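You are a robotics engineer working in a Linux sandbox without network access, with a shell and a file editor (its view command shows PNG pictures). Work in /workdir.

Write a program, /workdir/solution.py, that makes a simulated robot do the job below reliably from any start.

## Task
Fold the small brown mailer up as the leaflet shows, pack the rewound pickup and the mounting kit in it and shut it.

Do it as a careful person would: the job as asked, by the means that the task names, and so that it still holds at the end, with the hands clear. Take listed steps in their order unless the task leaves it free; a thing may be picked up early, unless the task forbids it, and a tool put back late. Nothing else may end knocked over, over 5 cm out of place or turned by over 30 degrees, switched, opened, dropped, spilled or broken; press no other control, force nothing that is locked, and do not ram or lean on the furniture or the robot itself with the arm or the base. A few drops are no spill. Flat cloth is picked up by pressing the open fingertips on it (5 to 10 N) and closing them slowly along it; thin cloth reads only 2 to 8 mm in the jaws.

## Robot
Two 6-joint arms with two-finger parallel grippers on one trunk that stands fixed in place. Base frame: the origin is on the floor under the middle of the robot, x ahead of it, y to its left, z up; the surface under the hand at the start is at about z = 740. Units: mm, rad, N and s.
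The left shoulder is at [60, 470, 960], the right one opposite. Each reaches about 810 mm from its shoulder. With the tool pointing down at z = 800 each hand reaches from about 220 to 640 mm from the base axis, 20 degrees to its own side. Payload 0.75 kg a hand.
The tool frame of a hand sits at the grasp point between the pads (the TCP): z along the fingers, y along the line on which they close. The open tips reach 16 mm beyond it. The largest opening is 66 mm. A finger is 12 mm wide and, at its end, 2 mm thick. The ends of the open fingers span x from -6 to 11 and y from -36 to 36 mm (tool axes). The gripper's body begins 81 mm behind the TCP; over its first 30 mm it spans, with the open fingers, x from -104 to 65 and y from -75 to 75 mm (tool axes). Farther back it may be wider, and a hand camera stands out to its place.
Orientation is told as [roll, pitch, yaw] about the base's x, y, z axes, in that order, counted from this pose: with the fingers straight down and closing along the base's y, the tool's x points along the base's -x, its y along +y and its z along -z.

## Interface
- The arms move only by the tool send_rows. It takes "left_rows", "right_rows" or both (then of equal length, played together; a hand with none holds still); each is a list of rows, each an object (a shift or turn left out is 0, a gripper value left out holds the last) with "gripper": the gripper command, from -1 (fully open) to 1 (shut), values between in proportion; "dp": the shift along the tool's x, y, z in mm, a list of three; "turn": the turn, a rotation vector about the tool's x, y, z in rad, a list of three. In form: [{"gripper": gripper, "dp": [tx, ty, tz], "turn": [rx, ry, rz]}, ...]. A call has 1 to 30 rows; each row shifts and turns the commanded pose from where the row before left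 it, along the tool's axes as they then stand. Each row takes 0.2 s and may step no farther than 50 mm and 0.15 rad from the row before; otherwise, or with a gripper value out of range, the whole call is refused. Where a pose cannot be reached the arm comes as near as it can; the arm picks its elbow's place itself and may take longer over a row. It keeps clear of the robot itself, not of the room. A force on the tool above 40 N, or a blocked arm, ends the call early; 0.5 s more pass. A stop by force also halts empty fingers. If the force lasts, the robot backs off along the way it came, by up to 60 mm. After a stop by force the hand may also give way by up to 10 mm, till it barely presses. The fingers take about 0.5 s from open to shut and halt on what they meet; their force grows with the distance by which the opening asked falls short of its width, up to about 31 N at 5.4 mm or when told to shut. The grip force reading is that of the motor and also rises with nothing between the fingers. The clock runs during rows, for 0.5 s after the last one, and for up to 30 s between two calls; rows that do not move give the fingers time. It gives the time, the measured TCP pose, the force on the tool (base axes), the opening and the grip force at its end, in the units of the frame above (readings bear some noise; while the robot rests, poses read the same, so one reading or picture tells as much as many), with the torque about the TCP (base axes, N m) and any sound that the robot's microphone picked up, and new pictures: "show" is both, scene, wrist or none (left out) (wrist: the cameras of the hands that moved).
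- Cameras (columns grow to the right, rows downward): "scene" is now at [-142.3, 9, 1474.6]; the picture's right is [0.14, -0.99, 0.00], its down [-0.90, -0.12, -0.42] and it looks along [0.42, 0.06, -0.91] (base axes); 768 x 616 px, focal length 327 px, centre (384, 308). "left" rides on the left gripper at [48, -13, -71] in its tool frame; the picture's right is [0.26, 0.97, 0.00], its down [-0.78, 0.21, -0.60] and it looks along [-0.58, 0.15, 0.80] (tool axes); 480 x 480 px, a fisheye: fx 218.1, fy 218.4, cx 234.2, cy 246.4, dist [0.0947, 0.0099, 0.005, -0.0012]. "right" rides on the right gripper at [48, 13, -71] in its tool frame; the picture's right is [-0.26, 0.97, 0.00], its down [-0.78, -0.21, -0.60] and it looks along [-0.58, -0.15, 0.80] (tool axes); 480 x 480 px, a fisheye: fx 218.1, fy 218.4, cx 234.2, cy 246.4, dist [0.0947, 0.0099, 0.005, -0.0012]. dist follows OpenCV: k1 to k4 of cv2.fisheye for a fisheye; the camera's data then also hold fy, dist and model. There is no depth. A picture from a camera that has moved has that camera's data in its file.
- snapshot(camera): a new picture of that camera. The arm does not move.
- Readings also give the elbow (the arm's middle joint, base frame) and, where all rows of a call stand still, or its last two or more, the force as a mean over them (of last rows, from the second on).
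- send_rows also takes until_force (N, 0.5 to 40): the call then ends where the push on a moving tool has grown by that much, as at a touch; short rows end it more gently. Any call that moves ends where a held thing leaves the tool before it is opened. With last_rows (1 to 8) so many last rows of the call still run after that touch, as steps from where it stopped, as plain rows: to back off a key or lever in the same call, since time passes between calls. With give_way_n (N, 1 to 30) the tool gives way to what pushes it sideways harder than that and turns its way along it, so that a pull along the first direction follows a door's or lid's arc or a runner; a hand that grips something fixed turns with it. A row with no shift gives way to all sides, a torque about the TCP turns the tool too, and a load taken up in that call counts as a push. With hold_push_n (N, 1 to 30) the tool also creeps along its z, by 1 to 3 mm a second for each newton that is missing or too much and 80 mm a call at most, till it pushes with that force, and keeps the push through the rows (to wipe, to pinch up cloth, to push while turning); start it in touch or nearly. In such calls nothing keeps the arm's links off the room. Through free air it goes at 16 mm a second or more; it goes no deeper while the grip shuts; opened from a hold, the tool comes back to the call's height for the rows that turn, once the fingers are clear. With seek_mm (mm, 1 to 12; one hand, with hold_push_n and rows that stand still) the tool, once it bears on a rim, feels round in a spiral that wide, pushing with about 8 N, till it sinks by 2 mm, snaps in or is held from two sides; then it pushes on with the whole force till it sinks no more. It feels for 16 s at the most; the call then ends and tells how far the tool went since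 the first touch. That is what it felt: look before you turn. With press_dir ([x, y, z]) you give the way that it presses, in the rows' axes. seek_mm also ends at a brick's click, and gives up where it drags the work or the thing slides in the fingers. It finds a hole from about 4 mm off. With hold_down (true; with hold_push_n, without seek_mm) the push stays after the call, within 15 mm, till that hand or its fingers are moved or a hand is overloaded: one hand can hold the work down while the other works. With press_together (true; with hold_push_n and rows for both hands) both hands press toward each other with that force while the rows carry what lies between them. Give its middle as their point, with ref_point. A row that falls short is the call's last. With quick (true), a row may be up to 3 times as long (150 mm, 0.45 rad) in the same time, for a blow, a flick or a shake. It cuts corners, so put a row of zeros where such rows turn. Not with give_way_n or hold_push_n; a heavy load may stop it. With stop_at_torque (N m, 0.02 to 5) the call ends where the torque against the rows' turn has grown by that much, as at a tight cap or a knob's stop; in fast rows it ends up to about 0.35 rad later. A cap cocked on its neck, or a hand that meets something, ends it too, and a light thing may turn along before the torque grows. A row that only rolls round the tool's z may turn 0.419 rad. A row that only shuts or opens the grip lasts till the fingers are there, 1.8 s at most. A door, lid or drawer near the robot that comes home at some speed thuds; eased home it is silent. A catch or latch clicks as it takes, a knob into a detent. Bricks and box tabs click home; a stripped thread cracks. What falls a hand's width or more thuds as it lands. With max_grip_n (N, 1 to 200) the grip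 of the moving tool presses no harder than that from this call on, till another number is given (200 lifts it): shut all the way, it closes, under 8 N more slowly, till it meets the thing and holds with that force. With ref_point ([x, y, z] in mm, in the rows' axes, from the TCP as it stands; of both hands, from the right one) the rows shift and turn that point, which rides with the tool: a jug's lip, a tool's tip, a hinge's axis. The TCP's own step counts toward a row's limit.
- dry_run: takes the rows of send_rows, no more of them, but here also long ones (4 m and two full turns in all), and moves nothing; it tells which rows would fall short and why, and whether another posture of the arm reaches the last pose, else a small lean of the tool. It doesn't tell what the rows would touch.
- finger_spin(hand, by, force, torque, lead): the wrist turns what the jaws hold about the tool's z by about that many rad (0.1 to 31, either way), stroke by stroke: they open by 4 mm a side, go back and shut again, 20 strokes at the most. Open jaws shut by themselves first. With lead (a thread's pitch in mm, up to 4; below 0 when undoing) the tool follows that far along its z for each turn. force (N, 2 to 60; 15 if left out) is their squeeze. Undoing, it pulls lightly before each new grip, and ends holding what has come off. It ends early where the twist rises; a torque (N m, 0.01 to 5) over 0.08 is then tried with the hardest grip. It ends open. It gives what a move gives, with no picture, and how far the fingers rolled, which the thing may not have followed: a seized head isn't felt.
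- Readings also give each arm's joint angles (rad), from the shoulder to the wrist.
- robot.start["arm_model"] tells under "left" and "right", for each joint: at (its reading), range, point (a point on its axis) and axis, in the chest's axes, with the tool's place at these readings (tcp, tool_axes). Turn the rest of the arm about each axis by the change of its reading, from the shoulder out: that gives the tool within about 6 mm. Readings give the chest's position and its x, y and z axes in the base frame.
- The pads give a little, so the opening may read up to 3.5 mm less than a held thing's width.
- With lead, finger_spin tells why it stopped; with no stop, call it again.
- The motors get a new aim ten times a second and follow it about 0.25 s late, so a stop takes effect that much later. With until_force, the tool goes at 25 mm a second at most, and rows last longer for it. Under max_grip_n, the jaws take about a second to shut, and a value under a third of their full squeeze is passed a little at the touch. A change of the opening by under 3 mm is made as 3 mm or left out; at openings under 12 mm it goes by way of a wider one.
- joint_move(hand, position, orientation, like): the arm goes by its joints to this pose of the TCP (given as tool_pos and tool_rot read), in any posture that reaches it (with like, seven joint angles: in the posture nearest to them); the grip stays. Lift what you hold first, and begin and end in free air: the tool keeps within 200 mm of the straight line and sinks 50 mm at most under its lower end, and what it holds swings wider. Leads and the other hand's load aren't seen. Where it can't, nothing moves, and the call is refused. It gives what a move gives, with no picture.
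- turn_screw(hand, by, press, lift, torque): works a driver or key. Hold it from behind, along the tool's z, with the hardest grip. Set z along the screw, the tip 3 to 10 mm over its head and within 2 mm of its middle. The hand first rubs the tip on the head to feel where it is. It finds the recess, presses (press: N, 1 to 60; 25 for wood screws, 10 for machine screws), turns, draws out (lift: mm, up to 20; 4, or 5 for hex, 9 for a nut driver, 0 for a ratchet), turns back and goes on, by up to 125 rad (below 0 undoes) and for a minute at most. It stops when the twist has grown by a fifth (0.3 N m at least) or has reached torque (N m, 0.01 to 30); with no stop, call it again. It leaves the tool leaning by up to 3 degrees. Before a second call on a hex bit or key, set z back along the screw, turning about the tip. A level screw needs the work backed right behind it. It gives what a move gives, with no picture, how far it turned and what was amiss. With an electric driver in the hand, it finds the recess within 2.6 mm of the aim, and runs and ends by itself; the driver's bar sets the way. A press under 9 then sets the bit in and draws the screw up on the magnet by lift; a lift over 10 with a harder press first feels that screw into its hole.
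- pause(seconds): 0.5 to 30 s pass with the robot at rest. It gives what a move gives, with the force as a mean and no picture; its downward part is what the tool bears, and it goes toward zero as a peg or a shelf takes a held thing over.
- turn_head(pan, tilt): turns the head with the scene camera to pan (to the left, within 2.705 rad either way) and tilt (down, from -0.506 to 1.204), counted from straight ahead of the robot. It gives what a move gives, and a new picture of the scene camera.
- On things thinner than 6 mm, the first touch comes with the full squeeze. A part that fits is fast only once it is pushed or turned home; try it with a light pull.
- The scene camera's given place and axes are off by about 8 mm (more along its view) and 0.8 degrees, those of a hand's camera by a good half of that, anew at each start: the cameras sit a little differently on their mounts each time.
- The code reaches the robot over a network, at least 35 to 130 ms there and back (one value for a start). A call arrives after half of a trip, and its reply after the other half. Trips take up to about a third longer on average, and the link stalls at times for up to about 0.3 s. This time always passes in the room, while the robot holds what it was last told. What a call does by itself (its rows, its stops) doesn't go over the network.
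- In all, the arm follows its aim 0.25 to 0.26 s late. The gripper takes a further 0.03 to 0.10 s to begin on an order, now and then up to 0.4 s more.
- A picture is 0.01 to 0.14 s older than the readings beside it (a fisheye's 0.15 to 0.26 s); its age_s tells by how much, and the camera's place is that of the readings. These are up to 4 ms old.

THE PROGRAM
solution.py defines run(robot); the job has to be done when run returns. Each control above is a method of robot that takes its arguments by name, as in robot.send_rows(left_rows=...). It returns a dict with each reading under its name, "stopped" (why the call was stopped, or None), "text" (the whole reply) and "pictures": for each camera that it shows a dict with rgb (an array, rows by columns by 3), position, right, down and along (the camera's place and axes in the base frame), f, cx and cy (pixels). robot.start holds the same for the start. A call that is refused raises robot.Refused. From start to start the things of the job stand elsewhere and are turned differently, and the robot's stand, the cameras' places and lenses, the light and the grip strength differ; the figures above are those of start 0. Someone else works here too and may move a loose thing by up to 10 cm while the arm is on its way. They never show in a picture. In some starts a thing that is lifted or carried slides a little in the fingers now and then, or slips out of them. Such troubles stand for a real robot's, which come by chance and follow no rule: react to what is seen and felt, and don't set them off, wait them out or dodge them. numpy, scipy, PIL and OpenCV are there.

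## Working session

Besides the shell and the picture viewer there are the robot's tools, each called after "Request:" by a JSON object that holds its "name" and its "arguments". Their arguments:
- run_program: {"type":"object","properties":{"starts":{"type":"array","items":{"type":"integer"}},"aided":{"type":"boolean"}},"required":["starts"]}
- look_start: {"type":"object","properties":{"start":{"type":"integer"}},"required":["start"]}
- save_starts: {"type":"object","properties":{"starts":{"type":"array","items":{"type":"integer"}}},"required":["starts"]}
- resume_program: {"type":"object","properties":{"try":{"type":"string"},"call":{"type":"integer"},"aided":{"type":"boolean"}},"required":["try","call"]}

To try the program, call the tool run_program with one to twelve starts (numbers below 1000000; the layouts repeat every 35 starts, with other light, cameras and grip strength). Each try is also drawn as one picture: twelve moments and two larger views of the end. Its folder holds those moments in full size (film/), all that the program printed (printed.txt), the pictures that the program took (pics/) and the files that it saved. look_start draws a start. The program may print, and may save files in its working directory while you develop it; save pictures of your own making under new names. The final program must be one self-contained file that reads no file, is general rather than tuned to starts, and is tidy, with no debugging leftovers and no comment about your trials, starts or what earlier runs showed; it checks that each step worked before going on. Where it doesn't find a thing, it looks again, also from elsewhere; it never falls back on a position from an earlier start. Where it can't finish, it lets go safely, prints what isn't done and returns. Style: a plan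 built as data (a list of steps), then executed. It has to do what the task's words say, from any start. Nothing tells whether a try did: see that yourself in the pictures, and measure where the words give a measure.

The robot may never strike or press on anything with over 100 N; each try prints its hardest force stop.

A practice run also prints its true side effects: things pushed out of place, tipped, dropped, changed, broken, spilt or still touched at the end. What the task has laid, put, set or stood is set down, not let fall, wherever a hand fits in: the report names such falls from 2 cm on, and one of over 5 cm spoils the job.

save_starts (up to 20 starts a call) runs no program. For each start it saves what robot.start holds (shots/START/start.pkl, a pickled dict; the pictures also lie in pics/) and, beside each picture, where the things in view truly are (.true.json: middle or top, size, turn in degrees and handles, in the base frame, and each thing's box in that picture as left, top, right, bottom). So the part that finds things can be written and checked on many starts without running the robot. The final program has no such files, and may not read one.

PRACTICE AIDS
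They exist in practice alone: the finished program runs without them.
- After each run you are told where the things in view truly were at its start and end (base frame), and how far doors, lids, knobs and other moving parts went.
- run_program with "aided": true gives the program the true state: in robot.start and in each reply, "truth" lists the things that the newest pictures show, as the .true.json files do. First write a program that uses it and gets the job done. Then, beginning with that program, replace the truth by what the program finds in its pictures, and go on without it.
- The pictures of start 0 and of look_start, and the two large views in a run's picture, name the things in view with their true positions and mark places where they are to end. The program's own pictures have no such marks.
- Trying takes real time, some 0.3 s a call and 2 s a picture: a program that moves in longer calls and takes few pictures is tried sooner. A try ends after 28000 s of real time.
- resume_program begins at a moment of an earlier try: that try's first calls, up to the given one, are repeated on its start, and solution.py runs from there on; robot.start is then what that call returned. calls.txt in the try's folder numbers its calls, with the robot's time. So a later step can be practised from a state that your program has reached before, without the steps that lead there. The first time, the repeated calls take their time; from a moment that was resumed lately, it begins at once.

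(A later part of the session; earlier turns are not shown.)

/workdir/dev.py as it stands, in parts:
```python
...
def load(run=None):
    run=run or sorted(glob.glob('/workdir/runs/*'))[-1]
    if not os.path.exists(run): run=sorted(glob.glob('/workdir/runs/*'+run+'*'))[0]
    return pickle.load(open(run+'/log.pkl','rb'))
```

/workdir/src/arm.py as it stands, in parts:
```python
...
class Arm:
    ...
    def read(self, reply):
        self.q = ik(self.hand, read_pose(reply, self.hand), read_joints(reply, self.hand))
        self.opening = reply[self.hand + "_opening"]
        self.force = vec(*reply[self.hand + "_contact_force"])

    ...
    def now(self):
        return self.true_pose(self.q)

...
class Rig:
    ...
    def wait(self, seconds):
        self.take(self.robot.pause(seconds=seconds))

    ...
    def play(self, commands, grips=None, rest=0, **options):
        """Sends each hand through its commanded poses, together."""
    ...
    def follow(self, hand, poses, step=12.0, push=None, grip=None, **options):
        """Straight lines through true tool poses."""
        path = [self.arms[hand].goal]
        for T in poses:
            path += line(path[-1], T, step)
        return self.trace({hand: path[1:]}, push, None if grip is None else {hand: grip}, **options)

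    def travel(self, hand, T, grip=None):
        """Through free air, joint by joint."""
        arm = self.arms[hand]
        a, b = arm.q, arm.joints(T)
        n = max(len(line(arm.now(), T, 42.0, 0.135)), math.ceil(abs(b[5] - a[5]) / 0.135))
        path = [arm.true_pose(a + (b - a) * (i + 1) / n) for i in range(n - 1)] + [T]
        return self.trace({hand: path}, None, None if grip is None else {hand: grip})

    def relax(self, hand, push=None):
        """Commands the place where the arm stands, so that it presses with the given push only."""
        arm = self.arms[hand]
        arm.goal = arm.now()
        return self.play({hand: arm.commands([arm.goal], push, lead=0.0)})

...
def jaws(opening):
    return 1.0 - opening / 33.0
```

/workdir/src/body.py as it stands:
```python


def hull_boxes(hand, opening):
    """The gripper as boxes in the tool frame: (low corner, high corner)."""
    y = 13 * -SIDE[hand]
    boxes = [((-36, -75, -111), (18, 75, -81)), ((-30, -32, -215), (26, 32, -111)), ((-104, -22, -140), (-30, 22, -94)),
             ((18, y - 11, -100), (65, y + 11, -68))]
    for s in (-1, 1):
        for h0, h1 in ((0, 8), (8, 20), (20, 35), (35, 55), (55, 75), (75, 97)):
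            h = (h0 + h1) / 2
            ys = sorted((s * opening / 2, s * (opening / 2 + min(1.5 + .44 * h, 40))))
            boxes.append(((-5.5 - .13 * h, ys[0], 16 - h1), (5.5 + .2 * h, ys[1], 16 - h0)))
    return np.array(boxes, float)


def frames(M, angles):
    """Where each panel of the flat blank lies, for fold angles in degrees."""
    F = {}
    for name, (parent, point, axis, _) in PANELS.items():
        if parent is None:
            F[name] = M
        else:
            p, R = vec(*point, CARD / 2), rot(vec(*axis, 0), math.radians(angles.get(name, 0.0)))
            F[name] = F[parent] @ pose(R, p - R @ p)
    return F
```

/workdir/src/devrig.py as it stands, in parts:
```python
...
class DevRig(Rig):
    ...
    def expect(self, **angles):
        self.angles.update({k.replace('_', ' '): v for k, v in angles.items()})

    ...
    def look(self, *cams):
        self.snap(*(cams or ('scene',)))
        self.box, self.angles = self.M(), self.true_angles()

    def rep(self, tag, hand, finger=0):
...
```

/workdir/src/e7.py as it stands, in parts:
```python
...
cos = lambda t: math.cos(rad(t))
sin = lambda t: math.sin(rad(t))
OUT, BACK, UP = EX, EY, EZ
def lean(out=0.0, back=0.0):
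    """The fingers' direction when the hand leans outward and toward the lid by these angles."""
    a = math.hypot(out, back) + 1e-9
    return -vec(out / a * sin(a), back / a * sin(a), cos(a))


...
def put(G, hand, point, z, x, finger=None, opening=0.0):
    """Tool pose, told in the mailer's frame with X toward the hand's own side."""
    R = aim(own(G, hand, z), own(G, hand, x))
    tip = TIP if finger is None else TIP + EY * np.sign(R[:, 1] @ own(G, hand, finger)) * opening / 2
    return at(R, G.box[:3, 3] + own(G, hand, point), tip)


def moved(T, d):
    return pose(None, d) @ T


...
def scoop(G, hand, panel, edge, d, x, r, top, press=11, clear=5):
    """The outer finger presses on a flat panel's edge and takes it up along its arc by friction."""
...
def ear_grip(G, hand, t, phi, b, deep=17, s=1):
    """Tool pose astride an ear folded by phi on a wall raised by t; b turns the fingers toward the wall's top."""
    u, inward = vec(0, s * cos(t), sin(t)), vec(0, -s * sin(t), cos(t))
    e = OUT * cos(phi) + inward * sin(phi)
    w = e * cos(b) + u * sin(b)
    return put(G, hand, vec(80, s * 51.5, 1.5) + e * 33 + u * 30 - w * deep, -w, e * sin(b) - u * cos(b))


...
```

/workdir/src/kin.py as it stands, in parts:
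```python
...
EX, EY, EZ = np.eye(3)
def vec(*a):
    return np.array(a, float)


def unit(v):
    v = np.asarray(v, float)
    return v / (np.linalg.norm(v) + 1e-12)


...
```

```bash
cd /workdir; cat src/arm.py src/devrig.py
```

```text
LAG = vec(0.003, 0.0095, 0.0075, 0.002, 0.0035, 0.002)
LAG_BY_LOAD = vec(0.0, 0.00125, 0.0, 0.0, 0.0, 0.0)
SAG = vec(0.0, 0.0029, 0.002, 0.0, 0.007, 0.0)
STIFF = vec(200.0, 200.0, 160.0, 40.0, 40.0, 20.0)
TIP = vec(0.0, 0.0, 16.0)


def weight_torque(hand, q):
    T, axes, points = chain(hand, q)
    links = ((0.8, (points[1] + points[2]) / 2, 2), (0.9, (points[2] + points[3]) / 2, 3),
             (0.9, points[3] + T[:3, 2] * 90, 5))
    torque = np.zeros(6)
    for mass, at, n in links:
        lever = at - points[:n]
        torque[:n] += mass * 9.81e-3 * (axes[:n, 1] * lever[:, 0] - axes[:n, 0] * lever[:, 1])
    return torque


def aim(z, x):
    """Axes of a tool that points along z, with its x as near to x as can be."""
    z = unit(z)
    x = unit(np.asarray(x, float) - z * np.dot(x, z))
    return np.column_stack([x, np.cross(z, x), z])


def at(R, point, tip=TIP):
    return pose(R, np.asarray(point, float) - R @ tip)


def blend(A, B, t):
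    w = rotvec(A[:3, :3].T @ B[:3, :3])
    return pose(A[:3, :3] @ rot(w, t), A[:3, 3] + (B[:3, 3] - A[:3, 3]) * t)


def gap(A, B):
    return np.linalg.norm(A[:3, 3] - B[:3, 3]), np.linalg.norm(rotvec(A[:3, :3].T @ B[:3, :3]))


def line(A, B, step, turn=0.1):
    d, a = gap(A, B)
    n = max(1, math.ceil(max(d / step, a / turn)))
    return [blend(A, B, (i + 1) / n) for i in range(n)]


class Arm:
    """One arm: what its readings truly mean, and which commands bring it where it is wanted."""

    def __init__(self, hand, start):
        self.hand = hand
        self.offset = np.zeros(6)
        self.flex = np.zeros(6)
        self.shift = np.zeros(3)
        self.read(start)
        self.command = read_pose(start, hand)
        self.sag = SAG.copy()
        self.goal = self.now()
        self.grip = -1.0

    def read(self, reply):
        self.q = ik(self.hand, read_pose(reply, self.hand), read_joints(reply, self.hand))
        self.opening = reply[self.hand + "_opening"]
        self.force = vec(*reply[self.hand + "_contact_force"])

    def true_pose(self, q):
        T = fk(self.hand, q + self.offset + self.flex * weight_torque(self.hand, q))
        T[:3, 3] += self.shift
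        return T

    def now(self):
        return self.true_pose(self.q)

    def joints(self, T):
        q = ik(self.hand, pose(T[:3, :3], T[:3, 3] - self.shift)) - self.offset
        q = q - self.flex * weight_torque(self.hand, q)
        q[5] = wrap(q[5])
        return q

    def lag(self, q):
        return LAG + LAG_BY_LOAD * np.abs(weight_torque(self.hand, q))

    def strain(self):
        """How far each joint lies short of its command, the weight's part aside."""
        return wrap(ik(self.hand, self.command) - self.q) + self.sag * weight_torque(self.hand, self.q)

    def commands(self, path, push=None, lead=1.0):
        """Commanded poses along a path: each joint is led by its friction, and by a wanted push."""
        before, out = self.q, []
        side = np.clip(self.strain() / self.lag(self.q), -1, 1)
        for T in path:
            q = self.joints(T)
            side = np.clip(side + (q - before) / (LAG * 0.15), -1, 1)
            c = q + self.lag(q) * side * lead - self.sag * weight_torque(self.hand, q)
            if push is not None:
                c += jacobian(self.hand, q)[:3].T @ push * 1e-3 / STIFF
            out.append(fk(self.hand, np.clip(c, LOW + 0.005, HIGH - 0.005)))
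            before = q
        return out


class Rig:
    def __init__(self, robot):
        self.robot = robot
        self.reply = robot.start
        self.arms = {hand: Arm(hand, robot.start) for hand in SIDE}
        self.heard = ""

    def take(self, reply):
        self.reply = reply
        for arm in self.arms.values():
            arm.read(reply)

    def wait(self, seconds):
        self.take(self.robot.pause(seconds=seconds))

    def sync(self, hand, T=None):
        """A move by the joints, after which the commanded pose is known."""
        arm = self.arms[hand]
        q = arm.q if T is None else arm.joints(T)
        C = fk(hand, q)
        R = C[:3, :3] @ np.diag([-1.0, 1.0, -1.0])
        angles = [math.atan2(R[2, 1], R[2, 2]), -math.asin(R[2, 0]), math.atan2(R[1, 0], R[0, 0])]
        like = np.insert(q * np.where([1, 0, 0, 1, 0, 1], -SIDE[hand], 1), 2, 0.0)
        arm.command, arm.goal = C, arm.true_pose(q)
        self.take(self.robot.joint_move(hand=hand, position=C[:3, 3].tolist(), orientation=angles,
                                        like=like.tolist()))

    def play(self, commands, grips=None, rest=0, **options):
        """Sends each hand through its commanded poses, together."""
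        grips = grips or {}
        hands = list(dict.fromkeys([*commands, *grips]))
        count = max([len(c) for c in commands.values()] + [1])
        poses = {h: [self.arms[h].command] for h in hands}
        for i in range(count):
            ends = {h: commands[h][min(i, len(commands[h]) - 1)] if h in commands else poses[h][-1] for h in hands}
            parts = max(len(line(poses[h][-1], ends[h], 49.0, 0.147)) for h in hands)
            for h in hands:
                poses[h] += [blend(poses[h][-1], ends[h], (k + 1) / parts) for k in range(parts)]
        for h in hands:
            poses[h] += [poses[h][-1]] * rest
        for first in range(0, len(poses[hands[0]]) - 1, 30):
            rows = {}
            for h in hands:
                part = poses[h][first:first + 31]
                steps = [inv(A) @ B for A, B in zip(part, part[1:])]
                rows[h + "_rows"] = [{"dp": D[:3, 3].tolist(), "turn": rotvec(D[:3, :3]).tolist()} for D in steps]
                if h in grips:
                    self.arms[h].grip = rows[h + "_rows"][0]["gripper"] = float(grips[h])
                self.arms[h].command = part[-1]
            self.take(self.robot.send_rows(**rows, **options))
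            if self.reply["stopped"]:
                for arm in self.arms.values():
                    if arm.hand in hands or "measured" in self.reply["stopped"]:
                        arm.command, arm.goal = read_pose(self.reply, arm.hand), arm.now()
                return False
        return True

    def trace(self, paths, push=None, grips=None, **options):
        """Sends each hand along its path of true tool poses."""
        for hand, path in paths.items():
            self.arms[hand].goal = path[-1]
        return self.play({h: self.arms[h].commands(path, push) for h, path in paths.items()}, grips, **options)

    def follow(self, hand, poses, step=12.0, push=None, grip=None, **options):
        """Straight lines through true tool poses."""
        path = [self.arms[hand].goal]
        for T in poses:
            path += line(path[-1], T, step)
        return self.trace({hand: path[1:]}, push, None if grip is None else {hand: grip}, **options)

    def travel(self, hand, T, grip=None):
        """Through free air, joint by joint."""
        arm = self.arms[hand]
        a, b = arm.q, arm.joints(T)
        n = max(len(line(arm.now(), T, 42.0, 0.135)), math.ceil(abs(b[5] - a[5]) / 0.135))
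        path = [arm.true_pose(a + (b - a) * (i + 1) / n) for i in range(n - 1)] + [T]
        return self.trace({hand: path}, None, None if grip is None else {hand: grip})

    def relax(self, hand, push=None):
        """Commands the place where the arm stands, so that it presses with the given push only."""
        arm = self.arms[hand]
        arm.goal = arm.now()
        return self.play({hand: arm.commands([arm.goal], push, lead=0.0)})

    def settle(self, hand, within=1.2, tries=3):
        """Takes out what is left between the tool and its goal."""
        arm = self.arms[hand]
        for _ in range(tries):
            if np.linalg.norm(apply(arm.now(), TIP) - apply(arm.goal, TIP)) < within:
                return True
            miss = arm.joints(arm.goal) - arm.q
            strain, lag = arm.strain(), arm.lag(arm.q)
            turning = (miss * strain < 0.3 * lag * np.abs(miss)) & (np.abs(miss) > 0.0015)
            step = miss + np.where(turning, np.sign(miss) * lag * 0.9 - strain, 0)
            self.play({hand: [fk(hand, ik(hand, arm.command) + step)]})
        return False


def jaws(opening):
    return 1.0 - opening / 33.0


import pickle, base64, itertools
CAL7 = {'left': ([0.96, -0.34, -1.33, -2.85, -6.03, 5.51], [0, -0.01, .38, 1.0, -1.42, 0], [-13.05, -2.36, -1.88]),
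        'right': ([-0.13, -1.85, 1.13, -1.99, -1.3, 1.97], [0, .09, .18, -.43, -.47, 0], [-3.08, 6.7, -3.44])}
PART = ['rail', 'motor', 'd405', 'cam'] + ['%s%d' % (s, i) for s in '-+' for i in range(6)]


OTHER = {'left': 'right', 'right': 'left'}


class Failed(Exception):
    pass


def short(n):
    return ''.join(w[0] for w in n.split()) if ' ' in n else n


def tname(n):
    return n.replace('small brown mailer', '').replace(' wall', '').replace(' lid', ' ' if 'wing' in n else ' lid').replace(' flap', '').strip().replace('  ', ' ')


def cloud(outline):
    o = np.array(outline, np.float32)
    g = [(x, y) for x in np.arange(o[:, 0].min() + 2, o[:, 0].max(), 5) for y in np.arange(o[:, 1].min() + 2, o[:, 1].max(), 5)
         if cv2.pointPolygonTest(o, (float(x), float(y)), False) >= 0]
    for a, b in zip(o, np.roll(o, -1, 0)):
        g += list(np.linspace(a, b, int(np.linalg.norm(a - b) / 3) + 2))
    return np.c_[np.array(g), np.full(len(g), 1.5)]


CLOUD = {n: cloud(p[3]) for n, p in PANELS.items()}


def box_gap(boxes, P):
    d = np.maximum(boxes[:, None, 0] - P, P - boxes[:, None, 1])
    return np.where(d.max(-1) < 0, d.max(-1), np.linalg.norm(np.maximum(d, 0), axis=-1)).min(1)


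def clashes(hand, T, opening, F, other=None, near=3):
    B, out = hull_boxes(hand, opening), []
    for n, C in (CLOUD.items() if F else ()):
        g = box_gap(B, apply(inv(T) @ F[n], C))
        if g.min() < near:
            out.append('%s/%s' % (short(n), PART[g.argmin()]))
    K = apply(T, np.array([list(itertools.product(*zip(*b))) for b in B[:4]]))
    if K[..., 2].min() < 748:
        out.append('TABLE%.0f' % (K[..., 2].min() - 740))
    p = np.maximum(K[..., 0] - 170, K[..., 2] - 833).min()
    if p < 25:
        out.append('PLATE%.0f' % p)
    if other:
        O = np.vstack([np.array(list(itertools.product(*[np.linspace(l, h, 5) for l, h in zip(*b)]))) for b in hull_boxes(other[0], other[2])])
        g = box_gap(B, apply(inv(T) @ other[1], O))
        if g.min() < 22:
            out.append('HAND%.0f' % g.min())
    return out


class DevRig(Rig):
    def __init__(self, robot):
        Rig.__init__(self, robot)
        self.log, self.tag, self.truth, self.calls, self.step, self.memo = [], '', {}, 0, 0, {}
        self.out = open('out.txt', 'w')
        self.see(robot.start)
        self.box = self.angles = None
        self.shown = {}
        if STATE and robot.start.get('time', 1) > 0:
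            arms, self.truth, self.calls, self.step, self.memo, self.box, self.angles = pickle.loads(base64.b64decode(STATE))
            for h in SIDE:
                self.arms[h].__dict__.update(arms[h])

    def state(self):
        return pickle.dumps(({h: a.__dict__ for h, a in self.arms.items()}, self.truth, self.calls, self.step, self.memo, self.box, self.angles))

    def say(self, *a):
        print(*a, file=self.out, flush=True)

    def cal7(self):
        for h, (o, f, s) in CAL7.items():
            a = self.arms[h]
            a.offset, a.flex, a.shift = vec(*o) * .01, vec(*f) * .01, vec(*s)
            a.goal = a.now()

    def see(self, r):
        for t in r.get('truth') or []:
            self.truth[tname(t['name'])] = dict(t, call=self.calls)

    def take(self, reply):
        Rig.take(self, reply)
        self.calls += 1
        self.see(reply)
        d = {k: v for k, v in reply.items() if k != 'pictures'}
        d.update(tag=self.tag, n=self.calls, cmd={h: a.command.copy() for h, a in self.arms.items()},
                 goal={h: a.goal.copy() for h, a in self.arms.items()}, now={h: a.now() for h, a in self.arms.items()})
        self.log.append(d)
        extra = [l[:150] for l in reply['text'].split('\n') if not l.startswith(('left', 'right', 'chest', 'head', 'truth', 'time', 'stop'))]
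        if reply['stopped'] or extra:
            self.say('   !!', self.calls, (reply['stopped'] or '')[:90], extra)

    dry = False

    def trace(self, paths, push=None, grips=None, **options):
        notes = {}
        F = frames(self.box, self.angles)
        for h, path in paths.items():
            a, o = self.arms[h], self.arms[OTHER[h]]
            op = a.opening if h not in (grips or {}) else (1 - grips[h]) * 33
            for i, T in enumerate(path):
                O = paths[o.hand][min(i, len(paths[o.hand]) - 1)] if o.hand in paths else o.goal
                for c in clashes(h, T, op, F if self.dry else None, (o.hand, O, o.opening)):
                    k = c.rstrip('-0123456789') if c[0].isupper() else c.split('/')[0] + '/' + (c.split('/')[1] if c[-1] not in '0123' else 'finger')
                    if not k.endswith('finger'):
                        notes[h[0] + ':' + k] = min(notes.get(h[0] + ':' + k, 99), float(c[len(k):]) if c[0].isupper() else 0)
                q = a.joints(T)
                if gap(a.true_pose(q), T)[0] > 1.5 or q[2] < .3:
                    notes[h[0] + ':REACH'] = q[2]
                for j in np.flatnonzero((q < LOW + .06) | (q > HIGH - .06)):
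                    notes[h[0] + ':JOINT%d' % j] = q[j]
                if q[4] < .2:
                    notes[h[0] + ':WRIST'] = q[4]
        if notes:
            import sys
            f = sys._getframe(1)
            while f.f_code.co_name in ('follow', 'travel'):
                f = f.f_back
            key = (self.step, f.f_lineno)
            if key not in self.memo:
                self.say('   ?? %s:%d' % (f.f_code.co_name, f.f_lineno), ' '.join('%s %.2g' % kv for kv in notes.items()))
            self.memo[key] = 1
        return Rig.trace(self, paths, push, grips, **options)

    def expect(self, **angles):
        self.angles.update({k.replace('_', ' '): v for k, v in angles.items()})

    def need(self, ok, what=''):
        if not ok and not self.dry:
            raise Failed(what)

    def snap(self, *cams):
        for c in cams:
            r = self.robot.snapshot(camera=c)
            self.calls += 1
            self.see(r)
            self.log.append(dict(tag=self.tag, n=self.calls, pics=r['pictures'], truth=r.get('truth'), q={h: a.q.copy() for h, a in self.arms.items()},
                                 open={h: a.opening for h, a in self.arms.items()}, now={h: a.now() for h, a in self.arms.items()}))

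    def M(self):
        t = self.truth['']
        piv = {'front': (0, -51.5), 'back': (0, 51.5), 'left outer': (-83.2, 0), 'right outer': (83.2, 0)}
        A, B = [(0, 0)], [t['centre'][:2]]
        yaws = [math.radians(t['yaw'])]
        for n, p in piv.items():
            u = self.truth.get(n)
            if u and u['call'] == t['call']:
                A.append(p), B.append(u['pivot'][:2])
                yaws.append(yaws[0] + wrap(math.atan2(u['axis'][1], u['axis'][0]) - math.atan2(PANELS[n][2][1], PANELS[n][2][0]) - yaws[0]))
        R = rot(EZ, (yaws[0] + np.mean(yaws[1:] or yaws)) / 2)
        return pose(R, [*(np.array(B) - np.array(A) @ R[:2, :2].T).mean(0), 740])

    def true_angles(self):
        return {n: t['now'] for n, t in self.truth.items() if 'now' in t}

    def look(self, *cams):
        self.snap(*(cams or ('scene',)))
        self.box, self.angles = self.M(), self.true_angles()

    def rep(self, tag, hand, finger=0):
        a, M = self.arms[hand], self.M()
        f = lambda T: apply(inv(M) @ T, TIP + EY * finger * a.opening / 2)
        ang = {n: t['now'] for n, t in self.truth.items() if abs(t.get('now', 0) - self.shown.get(n, 0)) > 2.5}
        self.shown.update(ang)
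        b = self.truth['']
        I = lambda v: ' '.join('%.0f' % x for x in v)
        o = self.arms[OTHER[hand]]
        c = clashes(hand, a.now(), a.opening, frames(M, self.true_angles()), (o.hand, o.now(), o.opening))
        self.say('%3d %-7s %s at %s err %s F %s op %.0f/%.0f |' % (self.calls, tag, hand[0], I(f(a.now())), I(M[:3, :3].T @ (apply(a.now(), TIP) - apply(a.goal, TIP))), I(M[:3, :3].T @ a.force), a.opening, self.reply[hand + '_gripper_force']),
                 ' '.join('%s=%.0f' % (short(k), v) for k, v in sorted(ang.items())), '|', I(M[:2, 3]), '%.0f' % b['yaw'], b.get('tilt') or '', ' '.join(c))
        if tag not in ('drag', 'slide') and (gap(M, self.box)[0] > 14 or gap(M, self.box)[1] > .14):
            raise Failed('blank moved')

    def save(self):
        pickle.dump(self.log, open('log.pkl', 'wb'))

    def steps(self, steps):
        while self.step < len(steps):
            f, *args = steps[self.step]
            self.tag = '%d %s' % (self.step, f.__name__)
            self.say('--', self.tag, args, 'from call', self.calls, 't', self.reply.get('time'))
            f(self, *args)
            self.step += 1
            self.log.append(dict(call=self.calls, state=self.state(), tag=self.tag))


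def run(robot):
    G = DevRig(robot)
    try:
        G.steps(STEPS)
    except Failed as e:
        G.say('FAILED', e)
        G.snap('scene', 'left', 'right')
    finally:
        G.save()
```

```bash
cd /workdir; cat src/e7.py src/e8.py; cat mk dry o
```

```text
rad = math.radians
cos = lambda t: math.cos(rad(t))
sin = lambda t: math.sin(rad(t))
OUT, BACK, UP = EX, EY, EZ


def lean(out=0.0, back=0.0):
    """The fingers' direction when the hand leans outward and toward the lid by these angles."""
    a = math.hypot(out, back) + 1e-9
    return -vec(out / a * sin(a), back / a * sin(a), cos(a))


def own(G, hand, v):
    return G.box[:3, :3] @ (np.asarray(v, float) * vec(-SIDE[hand], 1, 1))


def put(G, hand, point, z, x, finger=None, opening=0.0):
    """Tool pose, told in the mailer's frame with X toward the hand's own side."""
    R = aim(own(G, hand, z), own(G, hand, x))
    tip = TIP if finger is None else TIP + EY * np.sign(R[:, 1] @ own(G, hand, finger)) * opening / 2
    return at(R, G.box[:3, 3] + own(G, hand, point), tip)


def moved(T, d):
    return pose(None, d) @ T


def which(G, hand, d):
    return np.sign(G.arms[hand].goal[:3, 1] @ own(G, hand, d))


def begin(G):
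    G.cal7()
    G.look()
    for h in SIDE:
        G.sync(h, at(aim(-EZ, -EY * SIDE[h]), (330, 230 * SIDE[h], 900)))


def slide(G, hand, A, B, z, push=8):
    """A, B: tool poses with the tips on the table's level."""
    G.travel(hand, moved(A, EZ * (z + 40)), grip=-1)
    G.follow(hand, [moved(A, EZ * (z + 10))], step=15)
    G.follow(hand, [moved(A, EZ * (z - 3))], step=5)
    G.follow(hand, [moved(B, EZ * (z - 2))], step=10, push=-EZ * push); G.rep('slide', hand)
    G.follow(hand, [moved(B, EZ * (z + 70))], step=25)


def board(G, y):
    p, k = G.truth['rewound pickup'], G.truth['mounting kit']
    u = unit(vec(*p['centre']) - k['centre']) * vec(1, 1, 0)
    c = vec(*k['centre'][:2], 740) + u * 45
    R = aim(-EZ, u * np.sign(u[1]))
    slide(G, 'right', at(R, c), at(R, (c[0], y, 740)), 8)
    G.look()
    G.say([G.truth[n]['centre'] + [G.truth[n]['yaw']] for n in ('rewound pickup', 'mounting kit')])


def drag(G, x, y, yaw, pin=(103, 80)):
    W = pose(rot(EZ, rad(yaw)), (x, y, 740))
    for _ in range(3):
        G.look()
        if gap(G.box, W)[0] < 10 and gap(G.box, W)[1] < .06:
            break
        P = lambda h, M, z: at(aim(vec(0, -.4 * SIDE[h], -1), EY * -SIDE[h]), apply(M, (-SIDE[h] * pin[0], pin[1], z)))
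        for h in SIDE:
            G.travel(h, P(h, G.box, 30), grip=1)
        G.trace({h: line(G.arms[h].goal, P(h, G.box, 2), 6) for h in SIDE})
        n = len(line(G.box, W, 8, .04))
        G.trace({h: [P(h, blend(G.box, W, (i + 1) / n), 3) for i in range(n)] for h in SIDE}, -EZ * 6); G.rep('drag', 'left')
        G.box = W
        G.trace({h: line(G.arms[h].goal, P(h, W, 50), 20) for h in SIDE})


def ready(G, hand, x=BACK):
    G.travel(hand, put(G, hand, (190, -10, 120), lean(20), x))


def hold(G, hand, X, Y, z, x, opening=0):
    a = G.arms[hand]
    low = 5.5 * abs(put(G, hand, (0, 0, 0), z, x)[2, 0])
    P = lambda h: put(G, hand, (X, Y, h + low), z, x)
    G.travel(hand, moved(P(10), own(G, hand, -z * 25)), grip=jaws(opening))
    G.follow(hand, [P(10), P(2)], step=6)
    G.relax(hand, -EZ * 20); G.rep('hold', hand)
    G.need(apply(a.now(), TIP)[2] < 740 + 8 + low, 'hold')


def unhold(G, hand, far=70):
    a = G.arms[hand]
    G.follow(hand, [moved(a.goal, EZ * 10), moved(a.goal, EZ * 10 - a.goal[:3, 2] * far)], step=20)


JAW = 42


def scoop(G, hand, panel, edge, d, x, r, top, press=11, clear=5):
    """The outer finger presses on a flat panel's edge and takes it up along its arc by friction."""
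    a, d = G.arms[hand], unit(vec(*d, 0))
    P = lambda p, o=JAW: put(G, hand, vec(*edge, 0) + p, d * sin(4) - UP * cos(4), x, -d, o)
    arc = lambda t, less: d * r + (UP * sin(t) - d * cos(t)) * (r - less)
    for attempt in range(5):
        G.look()
        if G.angles[panel] > .3 * (top - 11):
            return
        wide = 66
        G.travel(hand, P(UP * 25 - d * clear, wide), grip=jaws(wide))
        f = which(G, hand, -d)
        G.follow(hand, [P(UP * 10 - d * clear, wide), P(UP * -2 - d * clear, wide)], step=4)
        G.relax(hand, -EZ * 4); G.rep('down', hand, f)
        G.play({}, {hand: jaws(JAW)}, rest=1)
        G.follow(hand, [P(arc(0, press) - UP * 2)], step=6)
        s, backs = 0.0, []
        while s < r * rad(top):
            s += min(3 + s / 6, 10)
            t = math.degrees(s / r)
            G.follow(hand, [P(arc(t, np.interp(t, [20, 70], [press, press / 2])))], step=4)
            backs.append((a.now()[:3, 3] - a.goal[:3, 3]) @ own(G, hand, UP * sin(t) - d * cos(t)))
            if t < 30 and backs[-1] < 2.5 and not G.dry:
                break
        G.say('      pushed back', *['%.0f' % b for b in backs]); G.rep('lifted', hand, f)
        G.follow(hand, [P(arc(t, -12)), P(arc(t, -12) + UP * 15)], step=8); G.rep('let go', hand, f)
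        G.expect(**{panel: .55 * (t - 11)})
    G.need(False, 'scoop')


def on_wall(s, X, r, t, off=2.0):
    """A point on the outer face of the back (s=1) or front (s=-1) wall."""
    return vec(X, s * (51.5 + r * cos(t) + off * sin(t)), 1.5 + r * sin(t) - off * cos(t))


def ear_grip(G, hand, t, phi, b, deep=17, s=1):
    """Tool pose astride an ear folded by phi on a wall raised by t; b turns the fingers toward the wall's top."""
    u, inward = vec(0, s * cos(t), sin(t)), vec(0, -s * sin(t), cos(t))
    e = OUT * cos(phi) + inward * sin(phi)
    w = e * cos(b) + u * sin(b)
    return put(G, hand, vec(80, s * 51.5, 1.5) + e * 33 + u * 30 - w * deep, -w, e * sin(b) - u * cos(b))


def raise_back(G, hand, to=138):
    a = G.arms[hand]
    scoop(G, hand, hand + ' back ear', (126, 78), (-1, 0), -BACK, 46, 75)
    G.look()
    P = lambda t, phi=90, b=10, deep=17: ear_grip(G, hand, t, phi, b, deep)
    out = own(G, hand, OUT * 17)
    G.follow(hand, [moved(P(0, deep=-22), out), moved(P(0), out)], grip=-1); G.rep('astride', hand)
    G.follow(hand, [P(0)], step=5)
    G.play({}, {hand: 1}, rest=3); G.rep('pinch', hand)
    G.follow(hand, [P(t) for t in np.linspace(0, 60, 7)], step=6, rest=10); G.rep('raise', hand)
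    G.follow(hand, [P(t) for t in (45, 27)], step=6); G.rep('back', hand)
    G.play({}, {hand: jaws(20)}, rest=1)
    G.follow(hand, [P(25, 90, 47)], step=6); G.rep('anew', hand)
    G.play({}, {hand: 1}, rest=2); G.rep('pinch', hand)
    Q = lambda t: P(t, np.interp(t, [50, 88], [90, 0]), 47)
    for ts in (np.linspace(25, 60, 5), np.linspace(62, 88, 8), np.linspace(95, to, 6)):
        G.follow(hand, [Q(t) for t in ts], step=6); G.rep('over', hand)
    G.wait(10)
    G.follow(hand, [P(t, 0, 47) for t in np.linspace(to, 86, 5)], step=6); G.rep('back', hand)
    G.play({}, {hand: jaws(40)}, rest=1); G.rep('open', hand)
    G.follow(hand, [moved(a.goal, own(G, hand, (70, 0, 25)))], step=20); G.rep('off', hand)
    G.expect(back=85, left_back_ear=15)
    G.look()


def crease_front(G, hand, X=-20, to=148):
    scoop(G, hand, 'front', (X, -110.3), (0, 1), -OUT, 59, 80, press=17)
    t0 = G.angles['front']
    L = lambda t: lean(0, -np.interp(t, [t0, 90, 140], [0, 20, 42]))
    P = lambda t: put(G, hand, on_wall(-1, 30, 42, t, np.interp(t, [t0, 100, 178], [16, 6, 3])), L(t), -BACK)
    E = lambda z: put(G, hand, (30, -51.5 - 59 * cos(t0) - 16, z), L(t0), -BACK)
    G.follow(hand, [moved(G.arms[hand].goal, own(G, hand, (50, 0, 10)))], step=20)
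    G.travel(hand, E(70), grip=1)
    G.follow(hand, [E(16)]); G.rep('before', hand)
    for ts in (np.linspace(t0 + 10, 110, 8), np.linspace(110, to, 5)):
        G.follow(hand, [P(t) for t in ts], step=8); G.rep('push', hand)
    G.wait(8)
    G.follow(hand, [P(t) for t in np.linspace(to, 110, 6)], step=15); G.rep('back', hand)
    G.follow(hand, [moved(P(110), own(G, hand, (0, -15, 40))), moved(P(110), own(G, hand, (100, -15, 50)))], step=25); G.rep('off', hand)
    G.expect(front=90)
    G.look()


STEPS = [(begin,), (board, -330), (drag, 308, 20, -90), (ready, 'left', -BACK), (hold, 'right', 71, -38, lean(48), OUT, 50),
         (raise_back, 'left'), (unhold, 'right'),
         (drag, 388, 10, -90, (145, -15)), (ready, 'left', -OUT), (hold, 'right', 72, 26, lean(46, -10), -BACK, 0), (crease_front, 'left'),
         ]
#!/usr/bin/env python3
"""mk [-r RUN CALL] files... : builds solution.py; -r embeds the rig's state at that call for resume_program"""
import sys, pickle, glob, base64, py_compile
a = sys.argv[1:]; state = None
if a[0] == '-r':
    L = pickle.load(open(sorted(glob.glob('/workdir/runs/*' + a[1] + '*'))[0] + '/log.pkl', 'rb'))
    state = [d for d in L if d.get('call') == int(a[2])][-1]['state']; a = a[3:]
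s = ''.join(open('/workdir/src/' + f).read() for f in a)
if any('dev' in f for f in a):
    s += '\nSTATE = %r\n' % (base64.b64encode(state) if state else None)
open('/workdir/solution.py', 'w').write(s); py_compile.compile('/workdir/solution.py', doraise=True)
#!/usr/bin/env python3
"""offline check of the steps in solution.py"""
import sys, os, pickle, json, types
os.chdir('/tmp')
exec(compile(open('/workdir/solution.py').read(), 'solution.py', 'exec'))
start = pickle.load(open('/workdir/shots/7/start.pkl', 'rb'))
start['truth'] = json.load(open('/workdir/shots/7/pics/000_scene.true.json'))['things']
start['time'] = 0
SEEN = set()
class Dry(DevRig):
    dry = True
    def say(self, *a):
        s = ' '.join(str(x) for x in a)
        if s.startswith('--'): self.head = s.split('[')[0]
        elif s.startswith('   ??'):
            k = self.head + s.split()[1]
            if k not in SEEN: print(self.head, s[5:])
            SEEN.add(k)
    def wait(self, s): pass
    def snap(self, *c): pass
    def rep(self, tag, hand, *a):
        if str(self.step) in sys.argv[1:]:
            T = self.arms[hand].goal; o = self.arms[OTHER[hand]]
            print('     ', tag, hand[0], 'q', self.arms[hand].q.round(2), 'tip', apply(inv(self.box) @ T, TIP).round(), *clashes(hand, T, self.arms[hand].opening, None, (o.hand, o.goal, o.opening)))
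    def look(self, *c):
        if self.box is None: self.box, self.angles = self.M(), self.true_angles()
    def sync(self, hand, T=None):
        a = self.arms[hand]
        if T is not None: a.q, a.goal = a.joints(T), T
    def play(self, commands, grips=None, rest=0, **o):
        for h in commands: self.arms[h].q = self.arms[h].joints(self.arms[h].goal)
        for h, g in (grips or {}).items(): self.arms[h].opening = (1 - g) * 33
        return True
Dry(types.SimpleNamespace(start=start)).steps(STEPS)
#!/bin/bash
cat $(ls -d /workdir/runs/* | tail -1)/out.txt | sed -e "s/array([^)]*)/v/g" | cut -c1-${1:-200}
```

View /workdir/start0/pics/000_scene.png

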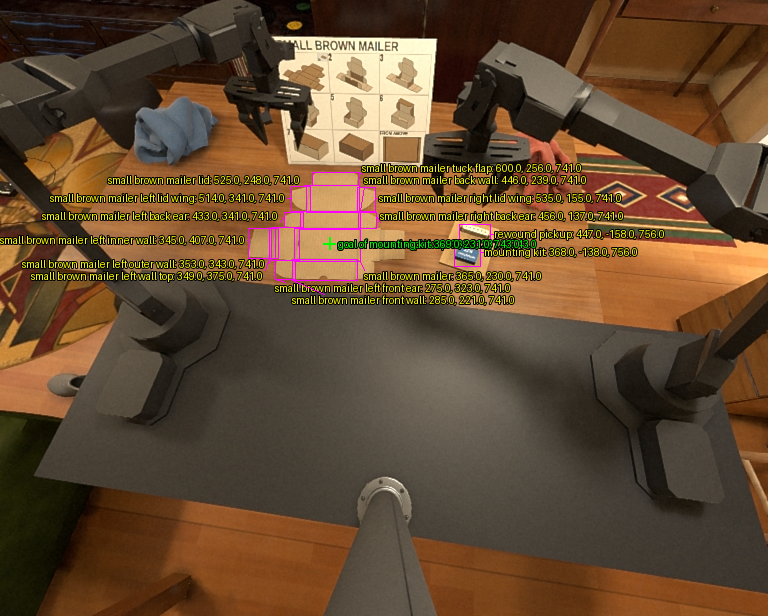

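```bash
cd /workdir; ls v | head -80; cat shots/7/pics/000_scene.true.json | python3 -c "
import json,sys
for t in json.load(sys.stdin)['things']: print(t)"; ./o 220 | head -60
```

```text
a.png
all0.png
all1.png
all2.png
b.png
{'name': 'small brown mailer', 'centre': [302.0, 68.0, 741.0], 'size': [166.0, 103.0, 3.0], 'yaw': -88.0, 'tilt': 0, 'foot_top_z': [740.0, 743.0], 'box': [328, 273, 389, 308]}
{'name': 'rewound pickup', 'centre': [410.0, -174.0, 756.0], 'size': [84.0, 22.0, 17.0], 'yaw': 130.0, 'tilt': 0, 'foot_top_z': [748.0, 765.0], 'box': [430, 245, 452, 265]}
{'name': 'small brown mailer inside', 'top': [306.0, 68.0, 743.0], 'size': [122.0, 76.0], 'yaw': -88.0}
{'name': 'mounting kit', 'centre': [347.0, -226.0, 756.0], 'size': [56.0, 40.0, 16.0], 'yaw': 130.0, 'tilt': 0, 'foot_top_z': [748.0, 764.0], 'box': [449, 260, 474, 283]}
{'name': 'small brown mailer back wall', 'centre': [383.0, 71.0, 741.0], 'moves': 'turns', 'axis': [0.04, -1.0, 0.0], 'pivot': [354.0, 70.0, 741.0], 'now': -0.0, 'shut_open': [90.0, 0.0], 'box': [329, 256, 386, 276]}
{'name': 'small brown mailer left back ear', 'centre': [378.0, 173.0, 741.0], 'handles': [[374.0, 190.0, 741.0]], 'moves': 'turns', 'axis': [1.0, 0.04, 0.0], 'pivot': [381.0, 151.0, 741.0], 'now': 0.0, 'shut_open': [90.0, 0.0], 'box': [313, 260, 330, 276]}
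{'name': 'small brown mailer left outer wall', 'centre': [298.0, 181.0, 741.0], 'moves': 'turns', 'axis': [1.0, 0.04, 0.0], 'pivot': [299.0, 151.0, 741.0], 'now': -0.0, 'shut_open': [90.0, 0.0], 'box': [305, 276, 328, 310]}
{'name': 'small brown mailer front wall', 'centre': [222.0, 65.0, 741.0], 'moves': 'turns', 'axis': [-0.04, 1.0, 0.0], 'pivot': [251.0, 66.0, 741.0], 'now': 0.0, 'shut_open': [90.0, 0.0], 'box': [328, 305, 388, 317]}
{'name': 'small brown mailer left wall top', 'centre': [297.0, 214.0, 741.0], 'moves': 'turns', 'axis': [1.0, 0.04, 0.0], 'pivot': [297.0, 210.0, 741.0], 'now': -0.0, 'shut_open': [90.0, 0.0], 'box': [303, 278, 308, 309]}
{'name': 'small brown mailer left front ear', 'centre': [219.0, 168.0, 741.0], 'handles': [[222.0, 185.0, 741.0]], 'moves': 'turns', 'axis': [1.0, 0.04, 0.0], 'pivot': [218.0, 145.0, 741.0], 'now': -0.0, 'shut_open': [90.0, 0.0], 'box': [311, 309, 329, 317]}
{'name': 'small brown mailer lid', 'centre': [463.0, 74.0, 741.0], 'moves': 'turns', 'axis': [0.04, -1.0, 0.0], 'pivot': [413.0, 72.0, 741.0], 'now': -0.0, 'shut_open': [90.0, 0.0], 'box': [332, 230, 381, 259]}
{'name': 'small brown mailer right back ear', 'centre': [385.0, -31.0, 741.0], 'handles': [[382.0, -48.0, 741.0]], 'moves': 'turns', 'axis': [-1.0, -0.04, 0.0], 'pivot': [387.0, -9.0, 741.0], 'now': 0.0, 'shut_open': [90.0, 0.0], 'box': [384, 257, 401, 272]}
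{'name': 'small brown mailer left lid wing', 'centre': [459.0, 167.0, 741.0], 'handles': [[469.0, 188.0, 741.0]], 'moves': 'turns', 'axis': [1.0, 0.04, 0.0], 'pivot': [458.0, 146.0, 741.0], 'now': 0.0, 'shut_open': [90.0, 0.0], 'box': [316, 235, 333, 259]}
{'name': 'small brown mailer left inner wall', 'centre': [296.0, 246.0, 741.0], 'handles': [[295.0, 267.0, 741.0]], 'moves': 'turns', 'axis': [1.0, 0.04, 0.0], 'pivot': [297.0, 217.0, 741.0], 'now': -0.0, 'shut_open': [90.0, 0.0], 'box': [282, 278, 305, 309]}
{'name': 'small brown mailer right outer wall', 'centre': [306.0, -45.0, 741.0], 'moves': 'turns', 'axis': [-1.0, -0.04, 0.0], 'pivot': [305.0, -15.0, 741.0], 'now': -0.0, 'shut_open': [90.0, 0.0], 'box': [386, 271, 411, 305]}
{'name': 'small brown mailer right front ear', 'centre': [226.0, -37.0, 741.0], 'handles': [[231.0, -54.0, 741.0]], 'moves': 'turns', 'axis': [-1.0, -0.04, 0.0], 'pivot': [223.0, -15.0, 741.0], 'now': -0.0, 'shut_open': [90.0, 0.0], 'box': [388, 305, 406, 315]}
-- 5 raise_back ['left'] from call 26 t 34.5
 30 down    l at -132 77 -1 err 0 -0 -0 F -2 -2 2 op 66/0 |  | 305 25 -92  back/-0
      pushed back 7 7 7 6 6 5 4 4 4 5 6
 43 lifted  l at -81 77 46 err 1 2 6 F -11 -10 8 op 42/0 | lbe=88 | 307 23 -93  lbe/+0
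 44 let go  l at -81 76 72 err 1 1 -1 F -0 -0 -8 op 42/0 | lbe=43 | 307 23 -93  
 47 astride l at -98 82 20 err -1 1 0 F -11 -14 3 op 66/0 |  | 307 23 -93  
 49 near    l at -81 83 21 err -1 1 -0 F -8 -7 4 op 17/0 | lbe=76 | 307 23 -93  lbe/+2
 51 pinch   l at -79 83 21 err 1 1 -1 F 11 14 -2 op 2/31 | lbe=89 | 307 23 -93  lbe/+2
 52 raise   l at -80 51 39 err -1 1 2 F -0 -1 9 op 2/32 | back=59 | 306 23 -93  lbe/-0
 53 back    l at -80 70 33 err 1 1 1 F -10 -9 3 op 2/32 | back=27 | 306 23 -93  lbe/+2
 54 open    l at -81 71 33 err -1 1 -0 F -10 -9 4 op 16/0 | lbe=77 | 306 23 -93  lbe/+2
 56 pinch   l at -80 71 33 err 0 1 -0 F -11 -14 2 op 2/31 | back=21 lbe=89 | 306 23 -93  lbe/+2
 57 raise   l at -80 36 35 err -0 1 2 F -1 0 9 op 2/31 | back=80 | 306 23 -92  lbe/-0
 58 back    l at -79 62 37 err 1 0 1 F -9 -9 3 op 2/31 | back=36 | 306 23 -93  lbe/+2
 59 open    l at -80 62 37 err 1 1 0 F -4 -5 3 op 66/0 | lbe=52 | 306 23 -93  
 60 wiped   l at -145 84 8 err 3 -0 1 F -6 -8 7 op 66/0 | back=6 lbe=-0 | 306 22 -93  lbe/-0
 61 off     l at -170 46 58 err 1 -0 -2 F 6 7 -8 op 66/0 | back=16 lbe=14 | 306 22 -93  
-- 6 unhold ['right'] from call 62 t 86.6
-- 7 drag [325, 10, -90, (135, -15)] from call 63 t 88.5
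 68 drag    l at -135 -14 3 err -3 -4 -0 F -12 -14 19 op 0/22 |  | 318 12 -91  lo/+0 lt/-0
-- 8 ready ['left', v] from call 70 t 97.7
-- 9 hold ['right', 69, -39, v, v, 28] from call 71 t 103.3
 75 hold    r at 69 -37 9 err 3 2 -1 F -10 5 20 op 28/1 |  | 319 12 -91  
-- 10 crease_back ['left'] from call 75 t 114.5
FAILED 
```

```bash
cd /workdir
python3 - <<'E'
s=open('src/e7.py').read()
i=s.index('def on_wall')
s=s[:i]+'''def ear_grip(G, hand, s, t, deep=12, L=46):
    """Tool pose astride the ear of the back (s=1) or front wall, which is raised by t."""
    u, w = vec(0, s * cos(t), sin(t)), -lean(L)
    e = unit(w - u * (u @ w))
    return put(G, hand, vec(80, s * 51.5, 1.5) + e * 31 + u * 27 - w * deep, -w, -s * u)


def lift_ear(G, hand, wall):
    s = 1 if wall == 'back' else -1
    scoop(G, hand, '%s %s ear' % (hand, wall), (126, 76 * s), (-1, 0), -BACK, 46, 75)


def fold_wall(G, hand, wall, to=148):
    a, s = G.arms[hand], 1 if wall == 'back' else -1
    G.look()
    P = lambda t, deep=12: ear_grip(G, hand, s, t, deep)
    G.travel(hand, moved(P(0, -35), EZ * 10), grip=jaws(26))
    G.follow(hand, [P(0, -22), P(0)], step=8); G.rep('astride', hand)
    G.play({}, {hand: 1}, rest=5, max_grip_n=12); G.rep('pinch', hand)
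    for ts in (np.linspace(5, 45, 6), np.linspace(52, 90, 6), np.linspace(97, 125, 4), np.linspace(130, to, 3)):
        G.follow(hand, [P(t) for t in ts], step=6); G.rep('over', hand)
    G.wait(10)
    G.follow(hand, [P(t) for t in np.linspace(to, 88, 8)], step=6); G.rep('back', hand)
    G.play({}, {hand: jaws(30)}, rest=1, max_grip_n=200); G.rep('open', hand)
    G.follow(hand, [P(88, -60)], step=20); G.rep('off', hand)
    G.expect(**{wall: 88, '%s %s ear' % (hand, wall): -5})
    G.look()


def shift(G, hand, x):
    a = G.arms[hand]
    G.look()
    T = a.now()
    G.relax(hand, -EZ * 6)
    G.follow(hand, [moved(T, EX * (x - G.box[0, 3]) - EZ)], step=8, push=-EZ * 6); G.rep('drag', hand)
    G.relax(hand, -EZ * 20)
    G.box = moved(G.box, EX * (x - G.box[0, 3]))
    G.look()


'''
open('src/e7.py','w').write(s)
open('src/e8.py','w').write('''STEPS = [(begin,), (board, -330), (drag, 308, 20, -90), (ready, 'left', -BACK), (hold, 'right', 71, -38, lean(48), OUT, 50),
         (lift_ear, 'left', 'back'), (fold_wall, 'left', 'back'), (shift, 'right', 385),
         (lift_ear, 'left', 'front'), (unhold, 'right'), (hold, 'right', 71, 5, lean(48), OUT, 32), (fold_wall, 'left', 'front'),
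         ]


''')
E
./mk -r 021 23 kin.py cam.py model.py body.py arm.py devrig.py e7.py e8.py; ./dry 6 11
```

```text
-- 1 board   slide:656 r:JOINT5 3.1
-- 1 board   slide:657 r:JOINT5 3.1
-- 1 board   slide:658 r:JOINT5 3.1
-- 1 board   slide:659 r:JOINT5 3
      astride l q [-0.54  0.67  1.91 -1.44  0.73  0.68] tip [-94.  78.  15.]
      pinch l q [-0.54  0.67  1.91 -1.44  0.73  0.68] tip [-94.  78.  15.]
      over l q [-0.56  0.61  2.   -1.48  0.72  1.34] tip [-97.  58.  25.]
      over l q [-0.56  0.6   2.04 -1.52  0.72  2.34] tip [-102.   52.   20.]
-- 6 fold_wall   fold_wall:761 l:JOINT5 3.1
      over l q [-0.57  0.59  2.04 -1.52  0.71  3.1 ] tip [-98.  48.  24.]
      over l q [-0.59  0.58  2.07 -1.56  0.7  -2.78] tip [-95.  39.  24.]
-- 6 fold_wall   fold_wall:763 l:JOINT5 3
      back l q [-0.56  0.6   2.04 -1.52  0.72  2.29] tip [-102.   51.   20.]
      open l q [-0.56  0.6   2.04 -1.52  0.72  2.29] tip [-102.   51.   20.]
      off l q [-0.43  0.41  2.15 -1.33  0.79  2.18] tip [-154.   51.   70.]
-- 7 shift   shift:775 r:rbe/-4 0 r:rw/d405 0
-- 10 hold   hold:698 r:rbe/-4 0 r:rw/rail 0
      astride l q [-0.66  0.56  2.19 -1.77  0.68  0.96] tip [-94. -78.  15.]
      pinch l q [-0.66  0.56  2.19 -1.77  0.68  0.96] tip [-94. -78.  15.]
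      over l q [-0.62  0.55  2.14 -1.64  0.69  0.23] tip [-97. -58.  25.]
      over l q [-0.6   0.57  2.12 -1.63  0.7  -0.71] tip [-102.  -52.   20.]
      over l q [-0.6   0.57  2.11 -1.6   0.7  -1.52] tip [-98. -48.  24.]
      over l q [-0.59  0.58  2.07 -1.57  0.7  -1.94] tip [-95. -39.  24.]
      back l q [-0.6   0.57  2.12 -1.63  0.7  -0.67] tip [-102.  -51.   20.]
      open l q [-0.6   0.57  2.12 -1.63  0.7  -0.67] tip [-102.  -51.   20.]
      off l q [-0.46  0.37  2.24 -1.4   0.77 -0.8 ] tip [-154.  -51.   70.]
```

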